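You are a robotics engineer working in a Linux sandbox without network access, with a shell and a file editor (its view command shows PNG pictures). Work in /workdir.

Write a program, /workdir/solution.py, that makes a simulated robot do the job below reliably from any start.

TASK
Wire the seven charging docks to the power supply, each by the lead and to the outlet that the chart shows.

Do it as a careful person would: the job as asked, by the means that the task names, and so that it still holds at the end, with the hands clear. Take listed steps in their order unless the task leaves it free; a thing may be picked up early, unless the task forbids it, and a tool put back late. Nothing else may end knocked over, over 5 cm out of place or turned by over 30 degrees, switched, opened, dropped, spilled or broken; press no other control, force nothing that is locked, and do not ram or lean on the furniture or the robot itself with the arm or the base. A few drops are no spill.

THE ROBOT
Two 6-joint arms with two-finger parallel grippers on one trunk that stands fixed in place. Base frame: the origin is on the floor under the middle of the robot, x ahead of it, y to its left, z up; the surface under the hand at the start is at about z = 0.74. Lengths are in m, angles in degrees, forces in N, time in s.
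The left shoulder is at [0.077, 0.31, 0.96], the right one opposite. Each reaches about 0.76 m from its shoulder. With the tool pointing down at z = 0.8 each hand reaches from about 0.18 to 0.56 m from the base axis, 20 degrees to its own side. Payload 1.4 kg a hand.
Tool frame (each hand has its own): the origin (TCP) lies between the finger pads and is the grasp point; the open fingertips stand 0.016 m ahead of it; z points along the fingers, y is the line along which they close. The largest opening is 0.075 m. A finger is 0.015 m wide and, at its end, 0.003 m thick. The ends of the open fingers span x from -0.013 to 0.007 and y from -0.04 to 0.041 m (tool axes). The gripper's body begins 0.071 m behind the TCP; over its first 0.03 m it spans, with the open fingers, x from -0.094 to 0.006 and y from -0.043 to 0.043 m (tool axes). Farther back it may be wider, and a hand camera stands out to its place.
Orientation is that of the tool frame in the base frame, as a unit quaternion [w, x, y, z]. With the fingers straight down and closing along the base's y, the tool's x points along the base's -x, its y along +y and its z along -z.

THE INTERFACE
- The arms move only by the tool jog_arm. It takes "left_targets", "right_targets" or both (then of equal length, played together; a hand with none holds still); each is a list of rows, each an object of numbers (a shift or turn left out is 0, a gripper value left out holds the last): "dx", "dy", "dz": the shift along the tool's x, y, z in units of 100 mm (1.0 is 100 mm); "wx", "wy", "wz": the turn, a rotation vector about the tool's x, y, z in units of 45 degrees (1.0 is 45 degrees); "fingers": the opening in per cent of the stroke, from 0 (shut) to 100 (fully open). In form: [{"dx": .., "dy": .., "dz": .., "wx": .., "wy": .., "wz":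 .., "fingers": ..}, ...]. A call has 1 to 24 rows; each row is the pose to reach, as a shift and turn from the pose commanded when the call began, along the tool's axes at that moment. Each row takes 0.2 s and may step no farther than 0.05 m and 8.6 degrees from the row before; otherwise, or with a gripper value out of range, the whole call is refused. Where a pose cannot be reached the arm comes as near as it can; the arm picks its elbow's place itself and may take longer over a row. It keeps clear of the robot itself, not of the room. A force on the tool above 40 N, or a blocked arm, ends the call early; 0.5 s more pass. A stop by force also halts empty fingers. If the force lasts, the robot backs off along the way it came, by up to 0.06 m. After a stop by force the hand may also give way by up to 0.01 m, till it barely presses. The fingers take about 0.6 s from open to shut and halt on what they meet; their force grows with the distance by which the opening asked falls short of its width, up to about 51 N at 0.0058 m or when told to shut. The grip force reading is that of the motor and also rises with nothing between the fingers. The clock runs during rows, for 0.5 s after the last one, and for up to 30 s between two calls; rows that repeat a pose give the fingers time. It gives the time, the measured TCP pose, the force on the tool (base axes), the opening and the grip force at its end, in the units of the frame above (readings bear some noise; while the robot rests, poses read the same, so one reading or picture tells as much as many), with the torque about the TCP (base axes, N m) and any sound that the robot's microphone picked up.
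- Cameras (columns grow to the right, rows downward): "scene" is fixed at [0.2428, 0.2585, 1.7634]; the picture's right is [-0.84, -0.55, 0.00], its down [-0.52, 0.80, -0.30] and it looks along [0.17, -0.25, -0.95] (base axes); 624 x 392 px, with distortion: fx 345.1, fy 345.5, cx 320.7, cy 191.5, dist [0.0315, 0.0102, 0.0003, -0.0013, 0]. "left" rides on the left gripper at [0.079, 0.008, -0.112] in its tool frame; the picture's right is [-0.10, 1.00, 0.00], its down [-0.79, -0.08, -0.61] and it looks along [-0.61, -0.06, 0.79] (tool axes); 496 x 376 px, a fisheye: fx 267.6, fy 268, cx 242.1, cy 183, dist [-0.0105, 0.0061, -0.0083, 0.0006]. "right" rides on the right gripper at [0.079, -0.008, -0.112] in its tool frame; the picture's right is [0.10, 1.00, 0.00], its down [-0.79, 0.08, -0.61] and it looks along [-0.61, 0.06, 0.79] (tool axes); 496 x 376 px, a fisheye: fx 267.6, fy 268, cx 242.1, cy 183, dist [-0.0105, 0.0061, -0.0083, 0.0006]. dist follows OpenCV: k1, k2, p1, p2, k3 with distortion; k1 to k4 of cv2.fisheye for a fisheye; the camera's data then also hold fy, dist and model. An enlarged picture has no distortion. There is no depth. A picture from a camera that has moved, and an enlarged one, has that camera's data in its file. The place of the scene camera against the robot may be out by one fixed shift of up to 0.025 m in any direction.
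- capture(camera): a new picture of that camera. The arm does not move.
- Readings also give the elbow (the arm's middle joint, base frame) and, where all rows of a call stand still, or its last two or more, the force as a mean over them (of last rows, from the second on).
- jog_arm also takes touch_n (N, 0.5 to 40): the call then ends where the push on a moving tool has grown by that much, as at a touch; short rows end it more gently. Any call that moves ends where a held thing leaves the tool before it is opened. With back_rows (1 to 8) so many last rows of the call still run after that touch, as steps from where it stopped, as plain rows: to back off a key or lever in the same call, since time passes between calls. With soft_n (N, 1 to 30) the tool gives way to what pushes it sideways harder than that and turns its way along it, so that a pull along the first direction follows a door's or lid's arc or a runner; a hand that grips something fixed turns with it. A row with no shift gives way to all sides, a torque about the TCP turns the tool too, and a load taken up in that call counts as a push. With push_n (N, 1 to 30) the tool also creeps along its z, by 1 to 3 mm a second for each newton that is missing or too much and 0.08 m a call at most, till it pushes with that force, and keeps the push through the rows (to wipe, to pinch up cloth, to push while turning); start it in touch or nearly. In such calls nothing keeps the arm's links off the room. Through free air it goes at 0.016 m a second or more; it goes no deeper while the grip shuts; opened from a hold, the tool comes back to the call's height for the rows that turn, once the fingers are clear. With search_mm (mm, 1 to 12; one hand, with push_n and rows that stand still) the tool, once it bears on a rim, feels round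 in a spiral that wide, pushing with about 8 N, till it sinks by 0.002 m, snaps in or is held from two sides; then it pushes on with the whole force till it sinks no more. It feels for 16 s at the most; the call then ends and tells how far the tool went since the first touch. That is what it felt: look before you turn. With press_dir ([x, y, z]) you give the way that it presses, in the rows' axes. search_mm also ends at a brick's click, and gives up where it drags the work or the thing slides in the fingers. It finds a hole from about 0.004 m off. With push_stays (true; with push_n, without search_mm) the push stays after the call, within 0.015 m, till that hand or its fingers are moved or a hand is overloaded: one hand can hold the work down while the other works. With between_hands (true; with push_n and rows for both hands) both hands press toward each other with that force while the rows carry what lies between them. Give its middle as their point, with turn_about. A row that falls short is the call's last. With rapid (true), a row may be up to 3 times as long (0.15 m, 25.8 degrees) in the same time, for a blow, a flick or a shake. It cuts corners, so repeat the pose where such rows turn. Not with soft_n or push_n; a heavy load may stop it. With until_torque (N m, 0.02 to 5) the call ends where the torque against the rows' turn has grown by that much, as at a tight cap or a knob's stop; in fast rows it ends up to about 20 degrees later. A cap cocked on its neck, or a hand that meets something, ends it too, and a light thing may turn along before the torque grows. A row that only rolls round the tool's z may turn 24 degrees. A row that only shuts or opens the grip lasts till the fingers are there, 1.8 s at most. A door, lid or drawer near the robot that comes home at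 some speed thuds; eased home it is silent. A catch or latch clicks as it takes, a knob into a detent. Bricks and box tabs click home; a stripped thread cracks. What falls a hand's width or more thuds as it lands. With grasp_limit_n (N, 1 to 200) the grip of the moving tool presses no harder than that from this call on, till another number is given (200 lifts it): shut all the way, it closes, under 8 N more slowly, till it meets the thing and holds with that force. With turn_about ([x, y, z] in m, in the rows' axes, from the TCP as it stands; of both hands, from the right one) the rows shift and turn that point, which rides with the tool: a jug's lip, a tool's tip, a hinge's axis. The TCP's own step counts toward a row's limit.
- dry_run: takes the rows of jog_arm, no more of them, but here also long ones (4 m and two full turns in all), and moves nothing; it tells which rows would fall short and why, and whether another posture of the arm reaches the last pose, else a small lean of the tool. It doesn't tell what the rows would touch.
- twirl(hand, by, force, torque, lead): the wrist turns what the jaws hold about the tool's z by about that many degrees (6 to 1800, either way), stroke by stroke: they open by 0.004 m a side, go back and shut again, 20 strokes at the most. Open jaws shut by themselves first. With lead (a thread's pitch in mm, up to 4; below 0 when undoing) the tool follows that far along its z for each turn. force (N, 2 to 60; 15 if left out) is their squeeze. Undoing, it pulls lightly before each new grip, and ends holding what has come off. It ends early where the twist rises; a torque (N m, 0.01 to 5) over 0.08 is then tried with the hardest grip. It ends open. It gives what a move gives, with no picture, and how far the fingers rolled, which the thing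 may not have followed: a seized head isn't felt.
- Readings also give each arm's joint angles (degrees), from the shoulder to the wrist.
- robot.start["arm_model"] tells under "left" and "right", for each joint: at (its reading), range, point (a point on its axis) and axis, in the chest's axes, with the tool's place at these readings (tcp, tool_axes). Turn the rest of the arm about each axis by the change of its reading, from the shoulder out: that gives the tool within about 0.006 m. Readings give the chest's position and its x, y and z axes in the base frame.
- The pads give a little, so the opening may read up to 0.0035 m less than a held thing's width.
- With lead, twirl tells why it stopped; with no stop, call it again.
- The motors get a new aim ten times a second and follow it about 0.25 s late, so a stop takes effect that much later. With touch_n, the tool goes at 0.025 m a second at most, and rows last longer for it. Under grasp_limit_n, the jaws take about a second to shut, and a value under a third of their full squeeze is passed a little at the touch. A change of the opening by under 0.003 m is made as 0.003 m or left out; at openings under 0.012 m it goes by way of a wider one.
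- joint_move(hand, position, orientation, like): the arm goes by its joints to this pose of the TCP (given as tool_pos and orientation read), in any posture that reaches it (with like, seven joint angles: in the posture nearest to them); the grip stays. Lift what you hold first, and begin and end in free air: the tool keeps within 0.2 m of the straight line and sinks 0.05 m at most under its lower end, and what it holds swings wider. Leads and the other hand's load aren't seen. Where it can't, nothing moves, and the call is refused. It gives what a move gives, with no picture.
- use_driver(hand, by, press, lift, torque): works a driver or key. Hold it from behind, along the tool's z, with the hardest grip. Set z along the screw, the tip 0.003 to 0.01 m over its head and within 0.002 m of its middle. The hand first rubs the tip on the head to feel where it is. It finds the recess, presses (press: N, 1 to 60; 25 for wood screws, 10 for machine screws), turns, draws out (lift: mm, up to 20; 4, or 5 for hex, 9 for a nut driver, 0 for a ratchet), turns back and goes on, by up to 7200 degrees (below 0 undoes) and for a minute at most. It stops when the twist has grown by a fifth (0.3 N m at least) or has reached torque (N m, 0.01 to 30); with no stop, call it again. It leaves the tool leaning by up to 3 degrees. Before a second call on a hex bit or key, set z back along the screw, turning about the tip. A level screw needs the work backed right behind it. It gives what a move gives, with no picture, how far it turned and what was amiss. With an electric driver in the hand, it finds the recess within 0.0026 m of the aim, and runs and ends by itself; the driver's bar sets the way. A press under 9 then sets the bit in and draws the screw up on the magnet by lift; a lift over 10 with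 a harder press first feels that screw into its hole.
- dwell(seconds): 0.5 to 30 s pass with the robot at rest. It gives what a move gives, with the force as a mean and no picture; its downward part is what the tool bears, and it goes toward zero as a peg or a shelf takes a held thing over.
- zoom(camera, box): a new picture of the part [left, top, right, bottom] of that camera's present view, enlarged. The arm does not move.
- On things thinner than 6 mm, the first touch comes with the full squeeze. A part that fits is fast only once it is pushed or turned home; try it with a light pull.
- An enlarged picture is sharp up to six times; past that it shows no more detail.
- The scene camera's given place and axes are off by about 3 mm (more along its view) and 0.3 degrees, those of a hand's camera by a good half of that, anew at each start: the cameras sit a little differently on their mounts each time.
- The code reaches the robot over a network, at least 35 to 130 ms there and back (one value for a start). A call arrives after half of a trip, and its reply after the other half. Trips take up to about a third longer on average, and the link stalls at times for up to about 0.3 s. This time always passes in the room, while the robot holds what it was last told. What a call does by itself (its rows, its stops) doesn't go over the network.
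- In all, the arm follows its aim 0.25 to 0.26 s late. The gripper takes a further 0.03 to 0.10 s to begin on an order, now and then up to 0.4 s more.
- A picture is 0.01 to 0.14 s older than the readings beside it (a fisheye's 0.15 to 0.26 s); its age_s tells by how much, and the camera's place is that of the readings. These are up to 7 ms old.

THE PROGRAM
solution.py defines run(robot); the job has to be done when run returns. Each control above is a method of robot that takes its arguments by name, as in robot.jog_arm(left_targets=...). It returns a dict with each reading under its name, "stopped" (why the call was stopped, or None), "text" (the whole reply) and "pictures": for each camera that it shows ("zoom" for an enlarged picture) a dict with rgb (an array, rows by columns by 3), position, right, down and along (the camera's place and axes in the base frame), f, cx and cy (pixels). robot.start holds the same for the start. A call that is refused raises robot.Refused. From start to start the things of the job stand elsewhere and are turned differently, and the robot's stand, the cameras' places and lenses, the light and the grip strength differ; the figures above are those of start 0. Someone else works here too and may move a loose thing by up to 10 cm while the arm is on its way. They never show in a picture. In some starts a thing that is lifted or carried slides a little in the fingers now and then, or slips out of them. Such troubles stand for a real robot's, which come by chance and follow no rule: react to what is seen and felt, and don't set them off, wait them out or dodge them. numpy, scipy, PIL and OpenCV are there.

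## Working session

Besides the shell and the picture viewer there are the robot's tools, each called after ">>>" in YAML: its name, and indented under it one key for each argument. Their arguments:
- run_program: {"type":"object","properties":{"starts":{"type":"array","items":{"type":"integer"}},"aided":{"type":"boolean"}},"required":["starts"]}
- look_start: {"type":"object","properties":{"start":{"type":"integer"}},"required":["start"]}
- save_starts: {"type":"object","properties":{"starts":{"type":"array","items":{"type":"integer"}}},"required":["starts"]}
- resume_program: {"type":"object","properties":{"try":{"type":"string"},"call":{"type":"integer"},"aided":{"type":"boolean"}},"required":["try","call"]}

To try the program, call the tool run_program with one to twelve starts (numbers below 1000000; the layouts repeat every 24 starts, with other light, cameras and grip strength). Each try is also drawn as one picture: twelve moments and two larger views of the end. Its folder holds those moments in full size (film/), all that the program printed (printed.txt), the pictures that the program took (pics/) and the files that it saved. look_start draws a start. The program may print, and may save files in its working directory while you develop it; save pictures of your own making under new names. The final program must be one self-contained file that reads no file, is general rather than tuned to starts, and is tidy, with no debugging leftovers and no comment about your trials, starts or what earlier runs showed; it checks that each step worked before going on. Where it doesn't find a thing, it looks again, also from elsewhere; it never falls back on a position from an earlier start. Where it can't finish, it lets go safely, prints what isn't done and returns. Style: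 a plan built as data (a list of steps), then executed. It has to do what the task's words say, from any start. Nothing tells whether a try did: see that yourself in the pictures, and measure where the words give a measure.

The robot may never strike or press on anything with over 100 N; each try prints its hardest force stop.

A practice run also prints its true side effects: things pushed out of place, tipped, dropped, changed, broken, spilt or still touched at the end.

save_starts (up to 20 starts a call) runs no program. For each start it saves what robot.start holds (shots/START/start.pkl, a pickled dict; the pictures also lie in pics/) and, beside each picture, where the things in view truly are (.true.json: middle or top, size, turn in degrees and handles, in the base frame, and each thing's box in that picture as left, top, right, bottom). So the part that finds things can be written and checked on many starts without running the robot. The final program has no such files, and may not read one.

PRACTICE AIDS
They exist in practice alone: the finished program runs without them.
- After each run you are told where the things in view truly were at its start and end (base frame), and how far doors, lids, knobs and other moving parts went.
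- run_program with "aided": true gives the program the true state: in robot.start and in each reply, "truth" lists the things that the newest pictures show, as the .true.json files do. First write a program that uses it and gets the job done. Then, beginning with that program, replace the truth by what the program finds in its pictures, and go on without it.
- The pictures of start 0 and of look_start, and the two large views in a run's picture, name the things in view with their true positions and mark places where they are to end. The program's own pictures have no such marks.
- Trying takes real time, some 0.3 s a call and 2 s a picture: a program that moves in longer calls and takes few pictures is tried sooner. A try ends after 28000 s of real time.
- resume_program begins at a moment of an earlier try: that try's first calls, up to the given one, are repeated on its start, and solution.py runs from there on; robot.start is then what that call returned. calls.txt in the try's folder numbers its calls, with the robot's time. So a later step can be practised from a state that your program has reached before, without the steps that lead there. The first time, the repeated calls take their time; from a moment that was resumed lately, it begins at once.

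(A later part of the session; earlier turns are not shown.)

>>> run_program:
  starts: [144,145,146,147,149,152,153,157,158,161,163,166]

```text
start 144: the program ran to its end; ended at 1681 s after 1141 calls; force stops 1, the hardest at 40 N; side effects: none; picture: runs/026_start144/film.png
truly, at the start (base frame, m): red lead middle [0.388, 0.211, 0.743]; red plug middle [0.491, 0.239, 0.747], turned 111.0 degrees; red plug middle [0.508, 0.196, 0.747], turned 111.0 degrees; blue lead middle [0.257, 0.155, 0.743]; blue plug middle [0.37, 0.186, 0.747], turned 94.0 degrees; blue plug middle [0.373, 0.141, 0.747], turned 94.0 degrees; yellow lead middle [0.337, 0.069, 0.743]; yellow plug middle [0.451, 0.094, 0.747], turned 91.0 degrees; yellow plug middle [0.452, 0.048, 0.747], turned 91.0 degrees; green lead middle [0.311, -0.026, 0.743]; green plug middle [0.423, 0.009, 0.747], turned 96.0 degrees; green plug middle [0.427, -0.036, 0.747], turned 96.0 degrees; white lead middle [0.291, -0.103, 0.743]; white plug middle [0.407, -0.091, 0.747], turned 84.0 degrees; white plug middle [0.403, -0.137, 0.747], turned 84.0 degrees; orange lead middle [0.329, -0.184, 0.743]
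truly, at the end (base frame, m): red lead middle [0.44, 0.185, 0.767]; red plug middle [0.556, 0.16, 0.819], turned 90.0 degrees; red plug middle [0.481, 0.1, 0.764], turned 90.0 degrees; blue lead middle [0.437, -0.045, 0.774]; blue plug middle [0.556, -0.02, 0.819], turned 90.0 degrees; blue plug middle [0.481, 0.02, 0.764], turned 89.0 degrees; yellow lead middle [0.427, -0.084, 0.769]; yellow plug middle [0.556, -0.11, 0.819], turned 90.0 degrees; yellow plug middle [0.481, -0.14, 0.764], turned 90.0 degrees; green lead middle [0.437, 0.174, 0.776]; green plug middle [0.481, 0.06, 0.764], turned 90.0 degrees; green plug middle [0.556, 0.25, 0.819], turned 91.0 degrees; white lead middle [0.435, 0.065, 0.77]; white plug middle [0.481, -0.02, 0.764], turned 89.0 degrees; white plug middle [0.556, 0.07, 0.819], turned 91.0 degrees; orange lead middle [0.424, -0.216, 0.767]
5.11  0.56  0.03] 0.0135 snap
[c1090 v177] survey right -30 blue(-161.4 -40.6 -19.1 h-108.7 p-4.4)
[c1092 v178] crossing 0
[c1092 v178] RESULT blue -160/1 insert 0.02 (-162.6 -40.7 -19.2 h-110.8 p0.8)
[c1092 v178] ===== connect ('scrubber dock',)
[c1094 v179] survey right -41 blue(-163.7 -42.3 -19.1 h-108.3 p-5.9)
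[c1096 v180] crossing 0
[c1096 v180] choice insert left 0.02 (-164.2 -41.9 -19.9 h-110.6 p1.9) 1 place (-164.2 -41.9 -19.9 h-110.6 p1.9) hold (11.2 0.0 -12.2 h0.0 p-6.0)
[c1100 v181] hover (-161.9 -43.8 -17.2 h-111.3 p2.0) 1.00 (-161.2 -41.9 -16.2 h-111.3 p0.8) 1.00 (-163.6 -46.2 -9.5 h-113.0 p2.7) 0.17 (-161.4 -42.4 -16.5 h-111.3 p1.1) 1.00
[c1105 v181] down 0.6 [-0.09 -0.71  0.61]
[c1106 v181] grip 0.0133
[c1108 v182] held (9.2 0.2 -12.0 h0.2 p-6.1) 0.85 heel [-5.82 -0.15 -5.48] expected [-7.07  0.   -5.09] w 0.0133
[c1108 v182] fit True draped False
[c1109 v182]   haul (-145.1 4.2 79.0 h-111.8 p7.8) strain 0.2 0.0133
[c1110 v182]   haul (-91.1 0.6 77.8 h-75.0 p6.8) strain 0.2 0.0133
[c1111 v182]   haul (-31.1 -1.5 82.9 h-37.1 p6.5) strain 0.2 0.0133
[c1112 v182]   haul (19.3 -1.4 82.4 h-0.5 p6.1) strain 0.4 0.0133
[c1113 v182]   haul (20.9 -0.5 57.3 h-0.2 p6.1) strain 0.2 0.0133
[c1116 v184] held (8.2 0.2 -11.5 h-0.2 p-6.5) 0.86 heel [-4.74 -0.18 -5.89] expected [-5.83 -0.1  -5.48] w 0.0133
[c1116 v184] socket True [-0.    0.62  1.51] tip [-14.71  -2.29  -0.08] bias [-0.17  0.16 -0.62  0.24  0.13  0.01] elbow 72
[c1120 v184] near [-4.18  0.12 -0.16]
[c1121 v184] poke [ 5.32 -0.11 -0.85]
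[c1122 v184]   push (4, 4) [7.16 1.09 0.67] 0.0133 
[c1123 v184]   push (8, 11, 11) [11.18  4.34  1.78] 0.0133 
[c1124 v184]   push (11, 15, 18, 20, 20) [17.1   7.68  3.19] 0.0133 
[c1125 v184]   push (0, 0) [11.73 -4.76  1.1 ] 0.0133 snap
[c1126 v184]   stop: stopped in row 8 (left hand): the force on the tool passed its limit at 40 N (the readings are from after the stop); the commanded pose is now the measured one
[c1126 v184]   push (10, 18, 24, 28, 30) [17.08  0.92  1.38] 0.0133 snap
[c1130 v184] ===== check_all ()
[c1140 v188] shortfalls {'battery dock': [0.2, 0.1], 'mister dock': [0.1, -0.1], 'outlet 1': [0.1, 0.1], 'outlet 2': [-0.1, -0.0], 'outlet 3': [0.0, 0.1], 'outlet 4': [-0.1, -0.1], 'outlet 5': [-0.1, 0.0], 'outlet 6': [-0.2, 0.1], 'outlet 7': [0.0, -0.0], 'pager dock': [-0.1], 'radio dock': [-0.0, -0.2], 'scanner dock': [0.4, 0.4], 'scrubber dock': [0.0, 0.4], 'torch dock': [-0.1]} set()
[c1140 v188] ===== finish ()
real time 2837 in calls 2776

start 145: the program ran to its end; ended at 2093 s after 1432 calls; force stops 0; side effects: none; picture: runs/026_start145/film.png
truly, at the start (base frame, m): red lead middle [0.261, 0.035, 0.743]; red plug middle [0.346, 0.116, 0.747], turned 122.0 degrees; red plug middle [0.37, 0.077, 0.747], turned 122.0 degrees; blue lead middle [0.355, -0.02, 0.743]; blue plug middle [0.455, 0.042, 0.747], turned 111.0 degrees; blue plug middle [0.471, -0.002, 0.747], turned 110.0 degrees; yellow lead middle [0.289, -0.07, 0.744]; yellow plug middle [0.404, -0.045, 0.748], turned 93.0 degrees; yellow plug middle [0.405, -0.091, 0.747], turned 91.0 degrees; green lead middle [0.347, -0.131, 0.743]; green plug middle [0.464, -0.129, 0.747], turned 80.0 degrees; green plug middle [0.456, -0.174, 0.747], turned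 80.0 degrees; white lead middle [0.276, -0.239, 0.743]; white plug middle [0.391, -0.215, 0.747], turned 90.0 degrees; white plug middle [0.391, -0.261, 0.747], turned 90.0 degrees; orange lead middle [0.403, -0.358, 0.743]
truly, at the end (base frame, m): red lead middle [0.419, 0.015, 0.774]; red plug middle [0.556, 0.01, 0.819], turned 90.0 degrees; red plug middle [0.481, -0.05, 0.764], turned 90.0 degrees; blue lead middle [0.442, -0.194, 0.782]; blue plug middle [0.556, -0.17, 0.818], turned 90.0 degrees; blue plug middle [0.481, -0.13, 0.764], turned 89.0 degrees; yellow lead middle [0.425, -0.235, 0.769]; yellow plug middle [0.556, -0.26, 0.819], turned 90.0 degrees; yellow plug middle [0.481, -0.29, 0.764], turned 90.0 degrees; green lead middle [0.439, 0.024, 0.778]; green plug middle [0.48, -0.09, 0.763], turned 89.0 degrees; green plug middle [0.556, 0.1, 0.818], turned 90.0 degrees; white lead middle [0.437, -0.084, 0.771]; white plug middle [0.481, -0.17, 0.764], turned 90.0 degrees; white plug middle [0.555, -0.08, 0.818], turned 90.0 degrees; orange lead middle [0.424, -0.365, 0.767]
]
[c1356 v221] grip 0.0
[c1356 v221] TROUBLE the fingers missed the green plug
[c1369 v225] shortfalls {'battery dock': [-0.1, -0.1], 'mister dock': [0.0, -0.1], 'outlet 1': [0.0, 0.2], 'outlet 2': [3.3, 3.5], 'outlet 3': [-0.1, -0.1], 'outlet 4': [0.1, 0.2], 'outlet 5': [-0.2, -0.1], 'outlet 6': [-0.3, 0.0], 'outlet 7': [0.1, 0.0], 'pager dock': [0.0], 'radio dock': [-0.3, -0.1], 'scanner dock': [0.9, 0.9], 'scrubber dock': [0.1, 0.2], 'torch dock': [0.2]} set()
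[c1369 v225] ===== reseat ('outlet 2', np.float64(0.0033161813723747227))
[c1377 v227] hover (-15.9 81.6 -0.1 h-1.0 p1.3) 0.83 (-22.1 80.6 3.8 h-2.8 p-0.5) 0.24 (-18.6 79.0 11.9 h-3.4 p0.2) 0.31
[c1382 v227] down 2.6 [-1.22 -2.34  0.11]
[c1383 v227] grip 0.0133
[c1384 v227]   push (4, 4) [11.63  1.39  1.26] 0.0133 
[c1385 v227]   push (8, 11, 11) [14.48  2.82  2.35] 0.0133 
[c1386 v227]   push (11, 15, 18, 20, 20) [20.25  4.15  3.87] 0.0133 
[c1399 v231] shortfalls {'battery dock': [0.0, -0.1], 'mister dock': [0.0, -0.1], 'outlet 1': [0.0, 0.2], 'outlet 2': [0.2, 0.5], 'outlet 3': [-0.1, -0.1], 'outlet 4': [0.1, 0.2], 'outlet 5': [-0.2, -0.2], 'outlet 6': [-0.2, 0.1], 'outlet 7': [0.1, 0.0], 'pager dock': [-0.0], 'radio dock': [-0.4, -0.1], 'scanner dock': [0.8, 0.8], 'scrubber dock': [0.1, 0.2], 'torch dock': [1.1]} set()
[c1399 v231] ===== reseat ('torch dock', np.float64(0.0010829361635749588))
[c1407 v233] hover (62.5 270.5 53.6 h0.2 p-0.7) 1.00 (57.6 270.7 57.0 h-0.0 p-4.0) 0.87 (58.6 270.4 66.4 h-1.1 p0.5) 0.30
[c1411 v233] down 2.2 [-0.7  -1.9  -3.42]
[c1412 v233] grip 0.0136
[c1413 v233]   push (4, 4) [13.64  0.68  0.11] 0.0136 
[c1414 v233]   push (8, 11, 11) [15.67  1.39  1.13] 0.0136 
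[c1415 v233]   stop: stopped in row 5 (left hand): the arm was blocked; the commanded pose is now the measured one
[c1415 v233]   push (11, 15, 18, 20, 20) [14.14  1.08 -0.01] 0.0136 
[c1417 v233]   stop: stopped in row 9 (left hand): the arm was blocked; the commanded pose is now the measured one
[c1417 v233]   push (12, 18, 23, 26, 26) [14.25  1.14  0.29] 0.0136 
[c1431 v237] shortfalls {'battery dock': [-0.1, -0.2], 'mister dock': [-0.0, -0.1], 'outlet 1': [-0.1, 0.1], 'outlet 2': [0.1, 0.4], 'outlet 3': [-0.1, -0.1], 'outlet 4': [0.1, 0.1], 'outlet 5': [-0.2, 0.0], 'outlet 6': [-0.1, 0.0], 'outlet 7': [-0.0, 0.1], 'pager dock': [0.0], 'radio dock': [-0.0, -0.1], 'scanner dock': [0.6, 0.7], 'scrubber dock': [0.1, 0.1], 'torch dock': [0.7]} set()
[c1431 v237] ===== finish ()
real time 3466 in calls 3385

start 146: the program ran to its end; ended at 1458 s after 957 calls; force stops 0; side effects: none; picture: runs/026_start146/film.png
truly, at the start (base frame, m): red lead middle [0.368, 0.134, 0.743]; red plug middle [0.466, 0.199, 0.747], turned 112.0 degrees; red plug middle [0.483, 0.156, 0.747], turned 112.0 degrees; blue lead middle [0.25, 0.065, 0.743]; blue plug middle [0.365, 0.063, 0.747], turned 80.0 degrees; blue plug middle [0.362, 0.045, 0.747], turned 90.0 degrees; yellow lead middle [0.332, -0.008, 0.743]; yellow plug middle [0.449, -0.008, 0.747], turned 79.0 degrees; yellow plug middle [0.439, -0.053, 0.747], turned 78.0 degrees; green lead middle [0.279, -0.111, 0.743]; green plug middle [0.395, -0.097, 0.747], turned 86.0 degrees; green plug middle [0.392, -0.143, 0.747], turned 86.0 degrees; white lead middle [0.256, -0.208, 0.743]; white plug middle [0.371, -0.186, 0.747], turned 90.0 degrees; white plug middle [0.37, -0.232, 0.747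], turned 90.0 degrees; orange lead middle [0.426, -0.331, 0.744]
truly, at the end (base frame, m): red lead middle [0.423, 0.07, 0.769]; red plug middle [0.556, 0.06, 0.819], turned 90.0 degrees; red plug middle [0.481, 0.0, 0.764], turned 89.0 degrees; blue lead middle [0.419, -0.126, 0.801]; blue plug middle [0.556, -0.12, 0.819], turned 89.0 degrees; blue plug middle [0.481, -0.08, 0.764], turned 90.0 degrees; yellow lead middle [0.426, -0.184, 0.769]; yellow plug middle [0.556, -0.209, 0.819], turned 89.0 degrees; yellow plug middle [0.481, -0.24, 0.764], turned 90.0 degrees; green lead middle [0.437, 0.074, 0.776]; green plug middle [0.481, -0.04, 0.764], turned 90.0 degrees; green plug middle [0.556, 0.15, 0.818], turned 90.0 degrees; white lead middle [0.435, -0.035, 0.773]; white plug middle [0.481, -0.12, 0.764], turned 89.0 degrees; white plug middle [0.556, -0.03, 0.819], turned 91.0 degrees; orange lead middle [0.446, -0.306, 0.769]
(13.7 -0.1 -10.7 h0.5 p1.2) 0.9 heel [-11.03   0.2   -5.97] expected [-11.29   0.14  -5.85] w 0.0136
[c899 v151] socket True [-0.   -0.12 -0.14] tip [-13.98   2.16   0.04] bias [-0.06 -0.07  0.15 -0.33  0.06  0.3 ] elbow 90
[c904 v151] near [-4.57 -0.22 -0.08]
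[c905 v151] poke [ 5.18 -0.59  0.01]
[c906 v151]   push (4, 4) [ 7.33 -1.4   1.46] 0.0136 
[c907 v151]   push (8, 11, 11) [11.89 -2.44  2.77] 0.0136 
[c908 v151]   stop: stopped in row 5 (right hand): the arm was blocked; the commanded pose is now the measured one
[c908 v151]   push (11, 15, 18, 20, 20) [11.44 -0.73  1.82] 0.0136 
[c910 v151]   stop: stopped in row 9 (right hand): the arm was blocked; the commanded pose is now the measured one
[c910 v151]   push (12, 18, 23, 26, 26) [16.66 -1.27  2.81] 0.0136 snap
[c914 v151] ===== check_all ()
[c925 v155] shortfalls {'battery dock': [-0.1, -0.2], 'mister dock': [0.1, -0.2], 'outlet 1': [0.5, 0.2], 'outlet 2': [0.0, -0.1], 'outlet 3': [-0.1, -0.2], 'outlet 4': [0.0, 0.2], 'outlet 5': [0.0, 0.1], 'outlet 6': [-0.2, 0.0], 'outlet 7': [0.1, 0.1], 'pager dock': [0.0], 'radio dock': [-0.1, -0.2], 'scanner dock': [1.0, 0.2], 'scrubber dock': [-0.1, -0.1], 'torch dock': [1.2]} set()
[c925 v155] ===== reseat ('torch dock', np.float64(0.0012043280876987347))
[c933 v157] hover (63.1 270.8 54.3 h0.3 p-0.1) 1.00 (58.8 271.0 57.3 h0.1 p-3.1) 0.94 (56.8 270.7 65.8 h-1.1 p0.7) 0.29
[c935 v157] down -1.3 [-2.28  0.41 -1.29]
[c936 v157] grip 0.0136
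[c937 v157]   push (4, 4) [13.37  0.73  0.11] 0.0136 
[c938 v157]   stop: stopped in row 3 (left hand): the arm was blocked; the commanded pose is now the measured one
[c938 v157]   push (8, 11, 11) [12.77  0.81 -0.49] 0.0136 
[c940 v157]   stop: stopped in row 7 (left hand): the arm was blocked; the commanded pose is now the measured one
[c940 v157]   push (11, 15, 18, 20, 20) [13.73  1.22  0.61] 0.0136 
[c942 v157]   stop: stopped in row 9 (left hand): the arm was blocked; the commanded pose is now the measured one
[c942 v157]   push (12, 18, 23, 26, 26) [14.37  1.09  0.73] 0.0136 
[c956 v161] shortfalls {'battery dock': [-0.0, -0.2], 'mister dock': [0.0, -0.1], 'outlet 1': [0.0, 0.2], 'outlet 2': [-0.1, -0.0], 'outlet 3': [-0.1, -0.1], 'outlet 4': [0.0, 0.2], 'outlet 5': [-0.0, 0.1], 'outlet 6': [-0.3, 0.0], 'outlet 7': [0.1, 0.0], 'pager dock': [0.1], 'radio dock': [0.1, -0.2], 'scanner dock': [0.5, 0.2], 'scrubber dock': [-0.0, -0.1], 'torch dock': [0.5]} set()
[c956 v161] ===== finish ()
real time 2400 in calls 2344

start 147: the program ran to its end; ended at 1649 s after 1146 calls; force stops 0; side effects: none; picture: runs/026_start147/film.png
truly, at the start (base frame, m): red lead middle [0.408, 0.228, 0.743]; red plug middle [0.499, 0.228, 0.747], turned 113.0 degrees; red plug middle [0.517, 0.185, 0.747], turned 113.0 degrees; blue lead middle [0.317, 0.176, 0.743]; blue plug middle [0.431, 0.203, 0.747], turned 92.0 degrees; blue plug middle [0.433, 0.157, 0.747], turned 92.0 degrees; yellow lead middle [0.274, 0.053, 0.743]; yellow plug middle [0.381, 0.102, 0.747], turned 103.0 degrees; yellow plug middle [0.391, 0.057, 0.747], turned 103.0 degrees; green lead middle [0.354, 0.009, 0.743]; green plug middle [0.456, 0.072, 0.747], turned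 101.0 degrees; green plug middle [0.465, 0.027, 0.747], turned 101.0 degrees; white lead middle [0.297, -0.143, 0.743]; white plug middle [0.393, -0.076, 0.747], turned 114.0 degrees; white plug middle [0.412, -0.118, 0.747], turned 114.0 degrees; orange lead middle [0.41, -0.311, 0.743]
truly, at the end (base frame, m): red lead middle [0.461, 0.2, 0.77]; red plug middle [0.556, 0.16, 0.819], turned 90.0 degrees; red plug middle [0.481, 0.1, 0.764], turned 90.0 degrees; blue lead middle [0.417, 0.005, 0.778]; blue plug middle [0.556, -0.02, 0.819], turned -103.0 degrees; blue plug middle [0.481, 0.02, 0.764], turned 90.0 degrees; yellow lead middle [0.425, -0.083, 0.773]; yellow plug middle [0.556, -0.11, 0.819], turned 90.0 degrees; yellow plug middle [0.481, -0.14, 0.764], turned 90.0 degrees; green lead middle [0.439, 0.17, 0.777]; green plug middle [0.481, 0.06, 0.764], turned 90.0 degrees; green plug middle [0.556, 0.25, 0.819], turned 90.0 degrees; white lead middle [0.436, 0.065, 0.77]; white plug middle [0.481, -0.02, 0.764], turned 90.0 degrees; white plug middle [0.556, 0.07, 0.819], turned 90.0 degrees; orange lead middle [0.423, -0.215, 0.767]
 87
[c1088 v175] near [-6.32  0.36 -0.15]
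[c1089 v175] poke [ 4.21  1.38 -2.88]
[c1090 v175]   push (4, 4) [ 5.85  1.56 -1.66] 0.0134 
[c1091 v175]   push (8, 11, 11) [11.68  1.56  0.67] 0.0134 
[c1092 v175]   push (11, 15, 18, 20, 20) [19.72  2.74  1.81] 0.0134 snap
[c1099 v176] survey right -30 blue(-197.9 -28.7 -19.4 h-63.4 p-0.1)
[c1101 v177] crossing 0
[c1101 v177] RESULT blue -160/1 insert 0.01 (-197.5 -32.5 -19.3 h-63.4 p-0.5)
[c1101 v177] ===== connect ('scrubber dock',)
[c1103 v178] survey right -29 blue(-198.6 -32.0 -19.5 h-62.8 p0.4)
[c1105 v179] crossing 0
[c1105 v179] choice insert left 0.01 (-198.0 -31.7 -19.4 h-63.5 p-0.9) 1 place (-198.0 -31.7 -19.4 h-63.5 p-0.9) hold (11.2 0.0 -12.2 h0.0 p-6.0)
[c1109 v180] hover (-196.8 -32.0 -16.8 h-63.4 p1.2) 1.00 (-197.9 -29.4 -15.2 h-63.6 p-0.4) 1.00 (-200.3 -24.3 -11.9 h-63.8 p-3.9) 0.78 (-197.2 -31.0 -16.2 h-63.5 p0.7) 1.00
[c1112 v180] down -1.7 [-2.68  4.01 -1.68]
[c1113 v180] grip 0.0134
[c1115 v181] held (15.9 0.3 -10.9 h-0.2 p-3.7) 0.93 heel [-12.64  -0.36  -6.77] expected [-11.48   0.    -6.96] w 0.0134
[c1115 v181] fit True draped False
[c1116 v181]   haul (-221.3 7.9 78.9 h-63.7 p4.3) strain 0.0 0.0134
[c1117 v181]   haul (-163.0 6.3 76.8 h-47.8 p3.6) strain 0.2 0.0134
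[c1118 v181]   haul (-102.9 3.4 79.6 h-31.9 p3.7) strain 0.5 0.0134
[c1119 v181]   haul (-44.1 1.1 80.2 h-16.0 p3.8) strain 0.1 0.0134
[c1120 v181]   haul (13.4 -1.2 81.3 h0.0 p3.8) strain 0.2 0.0134
[c1121 v181]   haul (14.7 -2.7 55.9 h0.2 p4.0) strain 0.1 0.0134
[c1124 v183] held (16.0 0.3 -11.0 h-0.1 p-3.4) 0.85 heel [-12.8   -0.36  -6.62] expected [-12.64  -0.38  -6.77] w 0.0134
[c1124 v183] socket True [0.   0.62 1.39] tip [-14.14  -0.22  -2.83] bias [-0.1  -0.07 -0.09 -0.31  0.2   0.06] elbow 64
[c1128 v183] near [-5.16  0.3  -0.16]
[c1129 v183] poke [ 7.39 -0.61  1.12]
[c1130 v183]   push (4, 4) [8.79 0.24 2.09] 0.0134 
[c1131 v183]   push (8, 11, 11) [13.12  2.08  1.4 ] 0.0134 
[c1132 v183]   push (11, 15, 18, 20, 20) [22.37  3.51  2.71] 0.0134 snap
[c1136 v183] ===== check_all ()
[c1145 v187] shortfalls {'battery dock': [0.1, -0.2], 'mister dock': [0.3, -0.1], 'outlet 1': [0.1, 0.1], 'outlet 2': [-0.0, -0.2], 'outlet 3': [-0.1, -0.0], 'outlet 4': [-0.1, 0.0], 'outlet 5': [0.4, 0.8], 'outlet 6': [-0.1, 0.1], 'outlet 7': [0.5, 0.1], 'pager dock': [0.0], 'radio dock': [-0.2, 0.1], 'scanner dock': [0.4, 0.2], 'scrubber dock': [0.2, 0.1], 'torch dock': [0.1]} set()
[c1145 v187] ===== finish ()
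real time 2835 in calls 2771

start 149: the program ran to its end; ended at 1602 s after 1076 calls; force stops 0; side effects: none; picture: runs/026_start149/film.png
truly, at the start (base frame, m): red lead middle [0.308, 0.224, 0.744]; red plug middle [0.408, 0.288, 0.747], turned 111.0 degrees; red plug middle [0.422, 0.243, 0.748], turned 112.0 degrees; blue lead middle [0.421, 0.208, 0.743]; blue plug middle [0.527, 0.258, 0.747], turned 103.0 degrees; blue plug middle [0.539, 0.213, 0.747], turned 103.0 degrees; yellow lead middle [0.264, 0.066, 0.743]; yellow plug middle [0.375, 0.104, 0.747], turned 97.0 degrees; yellow plug middle [0.381, 0.058, 0.747], turned 97.0 degrees; green lead middle [0.282, -0.002, 0.743]; green plug middle [0.397, 0.021, 0.747], turned 90.0 degrees; green plug middle [0.397, -0.025, 0.747], turned 90.0 degrees; white lead middle [0.284, -0.144, 0.744]; white plug middle [0.378, -0.083, 0.747], turned 108.0 degrees; white plug middle [0.403, -0.121, 0.747], turned 107.0 degrees; orange lead middle [0.276, -0.195, 0.744]
truly, at the end (base frame, m): red lead middle [0.423, 0.17, 0.769]; red plug middle [0.556, 0.16, 0.819], turned 90.0 degrees; red plug middle [0.481, 0.1, 0.764], turned 90.0 degrees; blue lead middle [0.424, -0.042, 0.776]; blue plug middle [0.556, -0.02, 0.819], turned -90.0 degrees; blue plug middle [0.481, 0.02, 0.764], turned -90.0 degrees; yellow lead middle [0.425, -0.078, 0.774]; yellow plug middle [0.556, -0.109, 0.819], turned 88.0 degrees; yellow plug middle [0.479, -0.139, 0.764], turned 87.0 degrees; green lead middle [0.436, 0.175, 0.776]; green plug middle [0.481, 0.06, 0.764], turned 90.0 degrees; green plug middle [0.556, 0.25, 0.819], turned 90.0 degrees; white lead middle [0.481, -0.041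, 0.792]; white plug middle [0.481, -0.02, 0.764], turned 91.0 degrees; white plug middle [0.556, 0.07, 0.819], turned 90.0 degrees; orange lead middle [0.487, -0.172, 0.795]
1019 v173] poke [ 5.39 -0.09  0.25]
[c1020 v173]   push (4, 4) [7.34 0.78 1.19] 0.0133 
[c1021 v173]   push (8, 11, 11) [11.41  1.71  2.17] 0.0133 
[c1022 v173]   stop: stopped in row 5 (left hand): the arm was blocked; the commanded pose is now the measured one
[c1022 v173]   push (11, 15, 18, 20, 20) [16.23  0.27  1.58] 0.0133 snap
[c1030 v174] survey right -30 blue(-120.3 -39.2 -19.8 h-20.0 p-12.0)
[c1032 v175] crossing 0
[c1032 v175] RESULT blue -120/0 insert 0.00 (-119.0 -41.6 -20.2 h-22.1 p-8.9)
[c1032 v175] ===== connect ('scrubber dock',)
[c1034 v176] survey right -39 blue(-121.3 -40.7 -19.8 h-20.3 p-10.7)
[c1036 v177] crossing 0
[c1036 v177] choice insert right 0.00 (-118.8 -41.8 -20.4 h-22.2 p-8.7) 1 place (-118.8 -41.8 -20.4 h-22.2 p-8.7) hold (11.0 0.0 -11.0 h0.0 p0.0)
[c1039 v178] hover (-119.1 -41.2 -17.3 h-22.0 p-6.5) 1.00 (-121.9 -40.3 -14.8 h-21.8 p-8.5) 1.00 (-125.1 -39.2 -11.8 h-21.6 p-11.0) 1.00 (-121.3 -40.5 -15.3 h-21.8 p-8.0) 1.00
[c1044 v178] down 0.7 [0.36 0.23 0.72]
[c1045 v178] grip 0.0133
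[c1047 v179] held (9.5 0.1 -11.0 h-0.3 p1.2) 0.97 heel [-6.84 -0.09 -5.7 ] expected [-8.02  0.   -5.01] w 0.0133
[c1047 v179] fit True draped False
[c1048 v179]   haul (-149.7 -34.1 77.1 h-24.0 p-1.8) strain 3.5 0.0133
[c1049 v179]   haul (-100.2 -19.0 78.7 h-15.2 p-2.9) strain 0.5 0.0133
[c1050 v179]   haul (-39.1 -9.7 80.1 h-7.2 p-1.8) strain 0.4 0.0133
[c1051 v179]   haul (20.0 1.4 79.7 h0.7 p-1.3) strain 0.4 0.0133
[c1052 v179]   haul (19.0 0.4 55.1 h0.4 p-1.1) strain 0.6 0.0133
[c1055 v181] held (8.2 0.0 -10.4 h-0.2 p0.6) 0.94 heel [-5.44 -0.06 -6.44] expected [-6.83 -0.11 -5.7 ] w 0.0133
[c1055 v181] socket True [ 0.   -0.03  1.06] tip [-15.15   0.5   -0.01] bias [ 0.07  0.11 -0.41  0.01 -0.35 -0.01] elbow 65
[c1057 v181] near [-7.9   0.4  -0.18]
[c1058 v181] poke [ 6.47 -1.03 -0.41]
[c1059 v181]   push (4, 4) [ 7.13 -0.31  0.21] 0.0133 
[c1060 v181]   push (8, 11, 11) [12.39 -2.14  1.35] 0.0133 
[c1061 v181]   push (11, 15, 18, 20, 20) [20.56 -4.26  2.72] 0.0133 snap
[c1065 v181] ===== check_all ()
[c1075 v185] shortfalls {'battery dock': [0.0, -0.2], 'mister dock': [0.3, 0.1], 'outlet 1': [0.0, -0.0], 'outlet 2': [-0.1, -0.1], 'outlet 3': [-0.1, -0.1], 'outlet 4': [0.2, 0.1], 'outlet 5': [-0.1, 0.0], 'outlet 6': [-0.1, -0.0], 'outlet 7': [0.8, 1.0], 'pager dock': [0.2], 'radio dock': [0.2, 0.0], 'scanner dock': [0.5, 0.2], 'scrubber dock': [0.4, 0.2], 'torch dock': [-0.1]} set()
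[c1075 v185] ===== finish ()
real time 2915 in calls 2848

start 152: the program ran to its end; ended at 1991 s after 1343 calls; force stops 0; side effects: none; picture: runs/026_start152/film.png
truly, at the start (base frame, m): red lead middle [0.378, 0.177, 0.744]; red plug middle [0.498, 0.184, 0.747], turned 85.0 degrees; red plug middle [0.484, 0.142, 0.747], turned 88.0 degrees; blue lead middle [0.336, 0.13, 0.744]; blue plug middle [0.441, 0.08, 0.747], turned 56.0 degrees; blue plug middle [0.418, 0.047, 0.747], turned 55.0 degrees; yellow lead middle [0.323, -0.061, 0.743]; yellow plug middle [0.431, -0.015, 0.747], turned 102.0 degrees; yellow plug middle [0.44, -0.06, 0.747], turned 102.0 degrees; green lead middle [0.335, -0.15, 0.743]; green plug middle [0.444, -0.108, 0.747], turned 100.0 degrees; green plug middle [0.452, -0.153, 0.747], turned 100.0 degrees; white lead middle [0.328, -0.252, 0.743]; white plug middle [0.432, -0.198, 0.747], turned 106.0 degrees; white plug middle [0.445, -0.242, 0.747], turned 106.0 degrees; orange lead middle [0.366, -0.326, 0.743]
truly, at the end (base frame, m): red lead middle [0.427, 0.078, 0.774]; red plug middle [0.555, 0.061, 0.818], turned 87.0 degrees; red plug middle [0.48, 0.001, 0.764], turned 88.0 degrees; blue lead middle [0.419, -0.096, 0.773]; blue plug middle [0.556, -0.12, 0.819], turned 90.0 degrees; blue plug middle [0.48, -0.079, 0.765], turned 88.0 degrees; yellow lead middle [0.423, -0.188, 0.772]; yellow plug middle [0.556, -0.21, 0.819], turned 90.0 degrees; yellow plug middle [0.481, -0.24, 0.764], turned 90.0 degrees; green lead middle [0.437, 0.075, 0.776]; green plug middle [0.48, -0.039, 0.764], turned 88.0 degrees; green plug middle [0.556, 0.15, 0.819], turned 90.0 degrees; white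 lead middle [0.438, -0.034, 0.765]; white plug middle [0.48, -0.12, 0.763], turned 90.0 degrees; white plug middle [0.556, -0.03, 0.819], turned 90.0 degrees; orange lead middle [0.424, -0.315, 0.767]
4  -0.87] bias [-0.08  0.38 -0.71  0.11  0.09 -0.11] elbow 67
[c1283 v199] near [-3.39  0.13  0.06]
[c1284 v199] poke [ 4.28  3.21 -3.98]
[c1285 v199]   push (4, 4) [6.5  0.95 0.78] 0.0133 
[c1286 v199]   push (8, 11, 11) [10.81  3.4   2.12] 0.0133 
[c1287 v199]   push (11, 15, 18, 20, 20) [20.8   6.83  3.22] 0.0133 snap
[c1294 v200] survey right -30 blue(-67.3 -6.7 -18.2 h-2.9 p-3.9)
[c1296 v201] crossing 0
[c1296 v201] RESULT blue -160/1 insert 0.13 (-64.9 -10.0 -19.0 h-4.4 p-2.4)
[c1296 v201] ===== connect ('scrubber dock',)
[c1298 v202] survey right -18 blue(-68.3 -8.5 -18.2 h-2.7 p-3.6)
[c1300 v203] crossing 0
[c1300 v203] choice insert right 0.13 (-65.8 -10.5 -19.2 h-4.2 p-3.2) 1 place (-65.8 -10.5 -19.2 h-4.2 p-3.2) hold (9.0 0.0 -14.5 h0.0 p0.0)
[c1303 v204] hover (-63.7 -8.8 -17.5 h-4.7 p0.0) 0.93 (-67.7 -8.8 -14.4 h-4.4 p-2.9) 0.95 (-74.6 -9.1 -9.4 h-3.4 p-6.1) 0.73 (-64.2 -8.8 -17.2 h-4.7 p-0.0) 0.93
[c1309 v204] down 3.4 [3.77 2.3  1.56]
[c1310 v204] grip 0.0136
[c1312 v205] held (6.0 -0.1 -16.0 h-1.7 p-1.0) 0.85 heel [-3.2   0.05 -0.96] expected [-2.93  0.   -0.5 ] w 0.0136
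[c1312 v205] fit True draped False
[c1313 v205]   haul (-112.4 -2.6 84.3 h-4.7 p0.5) strain 0.2 0.0136
[c1314 v205]   haul (-44.8 -2.2 84.9 h-1.7 p1.1) strain 0.3 0.0136
[c1315 v205]   haul (22.7 -1.1 86.0 h1.5 p0.8) strain 0.3 0.0136
[c1316 v205]   haul (22.3 1.8 61.3 h2.1 p0.9) strain 0.6 0.0136
[c1319 v207] held (5.3 -0.2 -15.6 h-1.5 p-1.5) 0.83 heel [-2.5   0.13 -1.32] expected [-3.19  0.06 -0.96] w 0.0136
[c1319 v207] socket True [-0.   -0.13  0.36] tip [-12.14  -0.64  -0.81] bias [-0.06  0.07 -0.44 -0.02  0.07  0.11] elbow 94
[c1323 v207] near [-5.85  0.03 -0.5 ]
[c1324 v207] poke [ 4.22  0.12 -0.3 ]
[c1325 v207]   push (4, 4) [ 6.67 -0.19  0.83] 0.0136 
[c1326 v207]   push (8, 11, 11) [11.13 -1.28  2.63] 0.0136 
[c1327 v207]   stop: stopped in row 5 (right hand): the arm was blocked; the commanded pose is now the measured one
[c1327 v207]   push (11, 15, 18, 20, 20) [14.74  0.24  1.59] 0.0136 snap
[c1331 v207] ===== check_all ()
[c1342 v211] shortfalls {'battery dock': [0.0, -0.1], 'mister dock': [0.1, -0.0], 'outlet 1': [0.2, 0.2], 'outlet 2': [-0.3, -0.1], 'outlet 3': [-0.3, 0.1], 'outlet 4': [0.4, 0.8], 'outlet 5': [0.0, -0.2], 'outlet 6': [-0.2, 0.1], 'outlet 7': [0.0, -0.0], 'pager dock': [-0.1], 'radio dock': [0.5, 1.4], 'scanner dock': [0.2, 0.9], 'scrubber dock': [0.7, 0.5], 'torch dock': [0.1]} set()
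[c1342 v211] ===== finish ()
real time 3291 in calls 3214

start 153: the program ran to its end; ended at 1710 s after 1161 calls; force stops 0; side effects: none; picture: runs/026_start153/film.png
truly, at the start (base frame, m): red lead middle [0.281, 0.147, 0.743]; red plug middle [0.398, 0.125, 0.747], turned 63.0 degrees; red plug middle [0.377, 0.083, 0.747], turned 63.0 degrees; blue lead middle [0.348, -0.006, 0.743]; blue plug middle [0.456, 0.039, 0.747], turned 101.0 degrees; blue plug middle [0.465, -0.006, 0.747], turned 101.0 degrees; yellow lead middle [0.255, -0.104, 0.743]; yellow plug middle [0.366, -0.068, 0.747], turned 97.0 degrees; yellow plug middle [0.372, -0.113, 0.747], turned 97.0 degrees; green lead middle [0.357, -0.154, 0.743]; green plug middle [0.459, -0.092, 0.747], turned 106.0 degrees; green plug middle [0.472, -0.136, 0.747], turned 106.0 degrees; white lead middle [0.325, -0.288, 0.743]; white plug middle [0.428, -0.233, 0.747], turned 107.0 degrees; white plug middle [0.442, -0.276, 0.747], turned 107.0 degrees; orange lead middle [0.403, -0.374, 0.743]
truly, at the end (base frame, m): red lead middle [0.421, 0.016, 0.768]; red plug middle [0.556, 0.01, 0.819], turned 90.0 degrees; red plug middle [0.48, -0.049, 0.764], turned 88.0 degrees; blue lead middle [0.427, -0.189, 0.775]; blue plug middle [0.556, -0.17, 0.819], turned -89.0 degrees; blue plug middle [0.481, -0.13, 0.764], turned 90.0 degrees; yellow lead middle [0.426, -0.237, 0.767]; yellow plug middle [0.556, -0.26, 0.819], turned 90.0 degrees; yellow plug middle [0.481, -0.29, 0.764], turned 90.0 degrees; green lead middle [0.438, 0.024, 0.776]; green plug middle [0.48, -0.089, 0.764], turned 87.0 degrees; green plug middle [0.556, 0.1, 0.819], turned 91.0 degrees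; white lead middle [0.433, -0.086, 0.773]; white plug middle [0.481, -0.17, 0.764], turned 89.0 degrees; white plug middle [0.556, -0.08, 0.819], turned 90.0 degrees; orange lead middle [0.423, -0.365, 0.767]
232]   stop: stopped in row 3 (right hand): the arm was blocked; the commanded pose is now the measured one
[c1109 v232]   push (8, 11, 11) [ 4.31 -0.84 -0.27] 0.0135 
[c1111 v232]   stop: stopped in row 7 (right hand): the arm was blocked; the commanded pose is now the measured one
[c1111 v232]   push (11, 15, 18, 20, 20) [13.94 -0.81  2.22] 0.0135 snap
[c1115 v232] ===== connect ('scrubber dock',)
[c1117 v233] survey right -30 blue(-155.1 -31.8 -19.7 h-39.2 p-2.8)
[c1119 v234] crossing 0
[c1119 v234] choice insert right 0.01 (-153.3 -33.3 -20.2 h-37.7 p-9.0) 1 place (-153.3 -33.3 -20.2 h-37.7 p-9.0) hold (11.0 0.0 -11.0 h0.0 p0.0)
[c1122 v235] hover (-152.4 -34.0 -18.1 h-37.7 p-9.5) 1.00 (-154.6 -32.5 -15.8 h-37.4 p-11.4) 1.00 (-157.8 -30.3 -12.4 h-37.1 p-14.0) 0.94 (-153.8 -33.0 -16.6 h-37.5 p-10.8) 1.00
[c1125 v235] down -0.6 [ 0.29  0.66 -0.63]
[c1126 v235] grip 0.0135
[c1128 v236] held (8.4 -0.3 -9.4 h-0.4 p4.5) 0.82 heel [-6.12  0.26 -6.99] expected [-8.15  0.   -6.89] w 0.0135
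[c1128 v236] fit True draped False
[c1129 v236]   haul (-182.7 -11.1 77.7 h-37.6 p-9.9) strain 0.2 0.0135
[c1130 v236]   haul (-115.0 -8.9 78.5 h-24.9 p-8.6) strain 0.3 0.0135
[c1131 v236]   haul (-47.4 -2.7 77.3 h-12.4 p-6.4) strain 0.1 0.0139
[c1132 v236]   haul (19.7 1.2 80.3 h0.7 p-4.4) strain 0.3 0.0139
[c1133 v236]   haul (21.9 0.5 53.3 h0.4 p-4.7) strain 0.8 0.0139
[c1136 v238] held (7.5 -0.3 -9.0 h-0.6 p3.7) 0.89 heel [-5.15  0.29 -7.56] expected [-6.12  0.24 -6.98] w 0.0139
[c1136 v238] socket True [ 0.   -0.55  0.13] tip [-15.15   1.4   -0.26] bias [-0.06  0.02 -0.15 -0.44  0.14  0.08] elbow 94
[c1141 v238] near [-8.58 -0.25 -0.01]
[c1142 v238] poke [ 4.4  -0.73 -0.86]
[c1143 v238]   push (4, 4) [ 6.45 -1.09  1.18] 0.0139 
[c1144 v238]   push (8, 11, 11) [11.38 -3.18  1.98] 0.0139 
[c1145 v238]   stop: stopped in row 5 (right hand): the arm was blocked (hand on something outside); the commanded pose is now the measured one
[c1145 v238]   push (11, 15, 18, 20, 20) [15.18 -0.86  1.13] 0.0139 snap
[c1149 v238] ===== check_all ()
[c1160 v242] shortfalls {'battery dock': [0.1, -0.1], 'mister dock': [0.1, -0.1], 'outlet 1': [0.1, 0.0], 'outlet 2': [0.0, 0.0], 'outlet 3': [-0.1, 0.0], 'outlet 4': [0.1, -0.1], 'outlet 5': [-0.1, -0.2], 'outlet 6': [0.0, 0.0], 'outlet 7': [-0.0, -0.0], 'pager dock': [0.1], 'radio dock': [-0.2, 0.9], 'scanner dock': [-0.0, 0.8], 'scrubber dock': [0.5, -0.0], 'torch dock': [0.1]} set()
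[c1160 v242] ===== finish ()
real time 2771 in calls 2700

start 157: the program ran to its end; ended at 3612 s after 2605 calls; force stops 0; side effects: cp blue lead a on the floor; cp blue lead b on the floor; picture: runs/026_start157/film.png
truly, at the start (base frame, m): red lead middle [0.262, 0.175, 0.744]; red plug middle [0.367, 0.234, 0.747], turned 107.0 degrees; red plug middle [0.374, 0.19, 0.747], turned 109.0 degrees; blue lead middle [0.369, 0.21, 0.745]; blue plug middle [0.483, 0.188, 0.747], turned 68.0 degrees; blue plug middle [0.465, 0.146, 0.747], turned 68.0 degrees; yellow lead middle [0.293, 0.113, 0.746]; yellow plug middle [0.394, 0.068, 0.748], turned -108.0 degrees; yellow plug middle [0.37, 0.028, 0.747], turned -140.0 degrees; green lead middle [0.346, 0.03, 0.743]; green plug middle [0.461, 0.007, 0.747], turned 68.0 degrees; green plug middle [0.443, -0.036, 0.747], turned 67.0 degrees; white lead middle [0.34, -0.077, 0.743]; white plug middle [0.457, -0.093, 0.747], turned 71.0 degrees; white plug middle [0.442, -0.136, 0.747], turned 71.0 degrees; orange lead middle [0.317, -0.215, 0.743]
truly, at the end (base frame, m): red lead middle [0.423, 0.098, 0.779]; red plug middle [0.556, 0.11, 0.819], turned -90.0 degrees; red plug middle [0.481, 0.05, 0.764], turned 90.0 degrees; blue lead middle [0.111, 0.308, 0.007]; blue plug middle [0.107, 0.226, 0.007], turned -100.0 degrees; blue plug middle [0.168, 0.209, 0.008], turned 175.0 degrees; yellow lead middle [0.419, -0.147, 0.768]; yellow plug middle [0.481, -0.19, 0.764], turned -90.0 degrees; yellow plug middle [0.556, -0.16, 0.819], turned -90.0 degrees; green lead middle [0.427, 0.112, 0.804]; green plug middle [0.48, 0.01, 0.764], turned 89.0 degrees; green plug middle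 [0.555, 0.199, 0.819], turned 93.0 degrees; white lead middle [0.432, 0.014, 0.775]; white plug middle [0.481, -0.07, 0.764], turned 90.0 degrees; white plug middle [0.556, 0.02, 0.819], turned 89.0 degrees; orange lead middle [0.424, -0.266, 0.767]
left 166
[c2419 v810] survey left 166
[c2424 v812] survey right 40
[c2426 v813] survey right 40
[c2431 v815] survey left 200
[c2433 v816] survey left 200
[c2438 v818] survey right 100
[c2440 v819] survey right 100
[c2445 v821] survey left 300
[c2447 v822] survey left 300
[c2452 v824] survey right 0
[c2454 v825] survey right 0
[c2458 v827] survey right -100
[c2460 v828] survey right -100
[c2464 v830] survey right -200
[c2466 v831] survey right -200
[c2470 v833] survey right -300
[c2472 v834] survey right -300
[c2474 v835] TROUBLE no loose blue plug is in sight
[c2474 v835] ===== wire ('blue', 'outlet 3', 'scrubber dock')
[c2474 v835] ===== connect ('outlet 3',)
[c2477 v836] survey left 166
[c2479 v837] survey left 166
[c2484 v839] survey right 40
[c2486 v840] survey right 40
[c2490 v842] survey right 135
[c2492 v843] survey right 135
[c2497 v845] survey left 235
[c2499 v846] survey left 235
[c2504 v848] survey right 35
[c2506 v849] survey right 35
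[c2511 v851] survey left 335
[c2513 v852] survey left 335
[c2518 v854] survey right -65
[c2520 v855] survey right -65
[c2524 v857] survey right -165
[c2526 v858] survey right -165
[c2530 v860] survey right -265
[c2532 v861] survey right -265
[c2534 v862] TROUBLE no loose blue plug is in sight
[c2534 v862] ===== wire ('blue', 'outlet 3', 'scrubber dock')
[c2534 v862] ===== connect ('outlet 3',)
[c2537 v863] survey left 166
[c2539 v864] survey left 166
[c2544 v866] survey right 40
[c2546 v867] survey right 40
[c2551 v869] survey left 165
[c2553 v870] survey left 165
[c2559 v872] survey left 265
[c2561 v873] survey left 265
[c2566 v875] survey right 65
[c2568 v876] survey right 65
[c2572 v878] survey right -35
[c2574 v879] survey right -35
[c2578 v881] survey right -135
[c2580 v882] survey right -135
[c2584 v884] survey right -235
[c2586 v885] survey right -235
[c2590 v887] survey right -335
[c2592 v888] survey right -335
[c2594 v889] TROUBLE no loose blue plug is in sight
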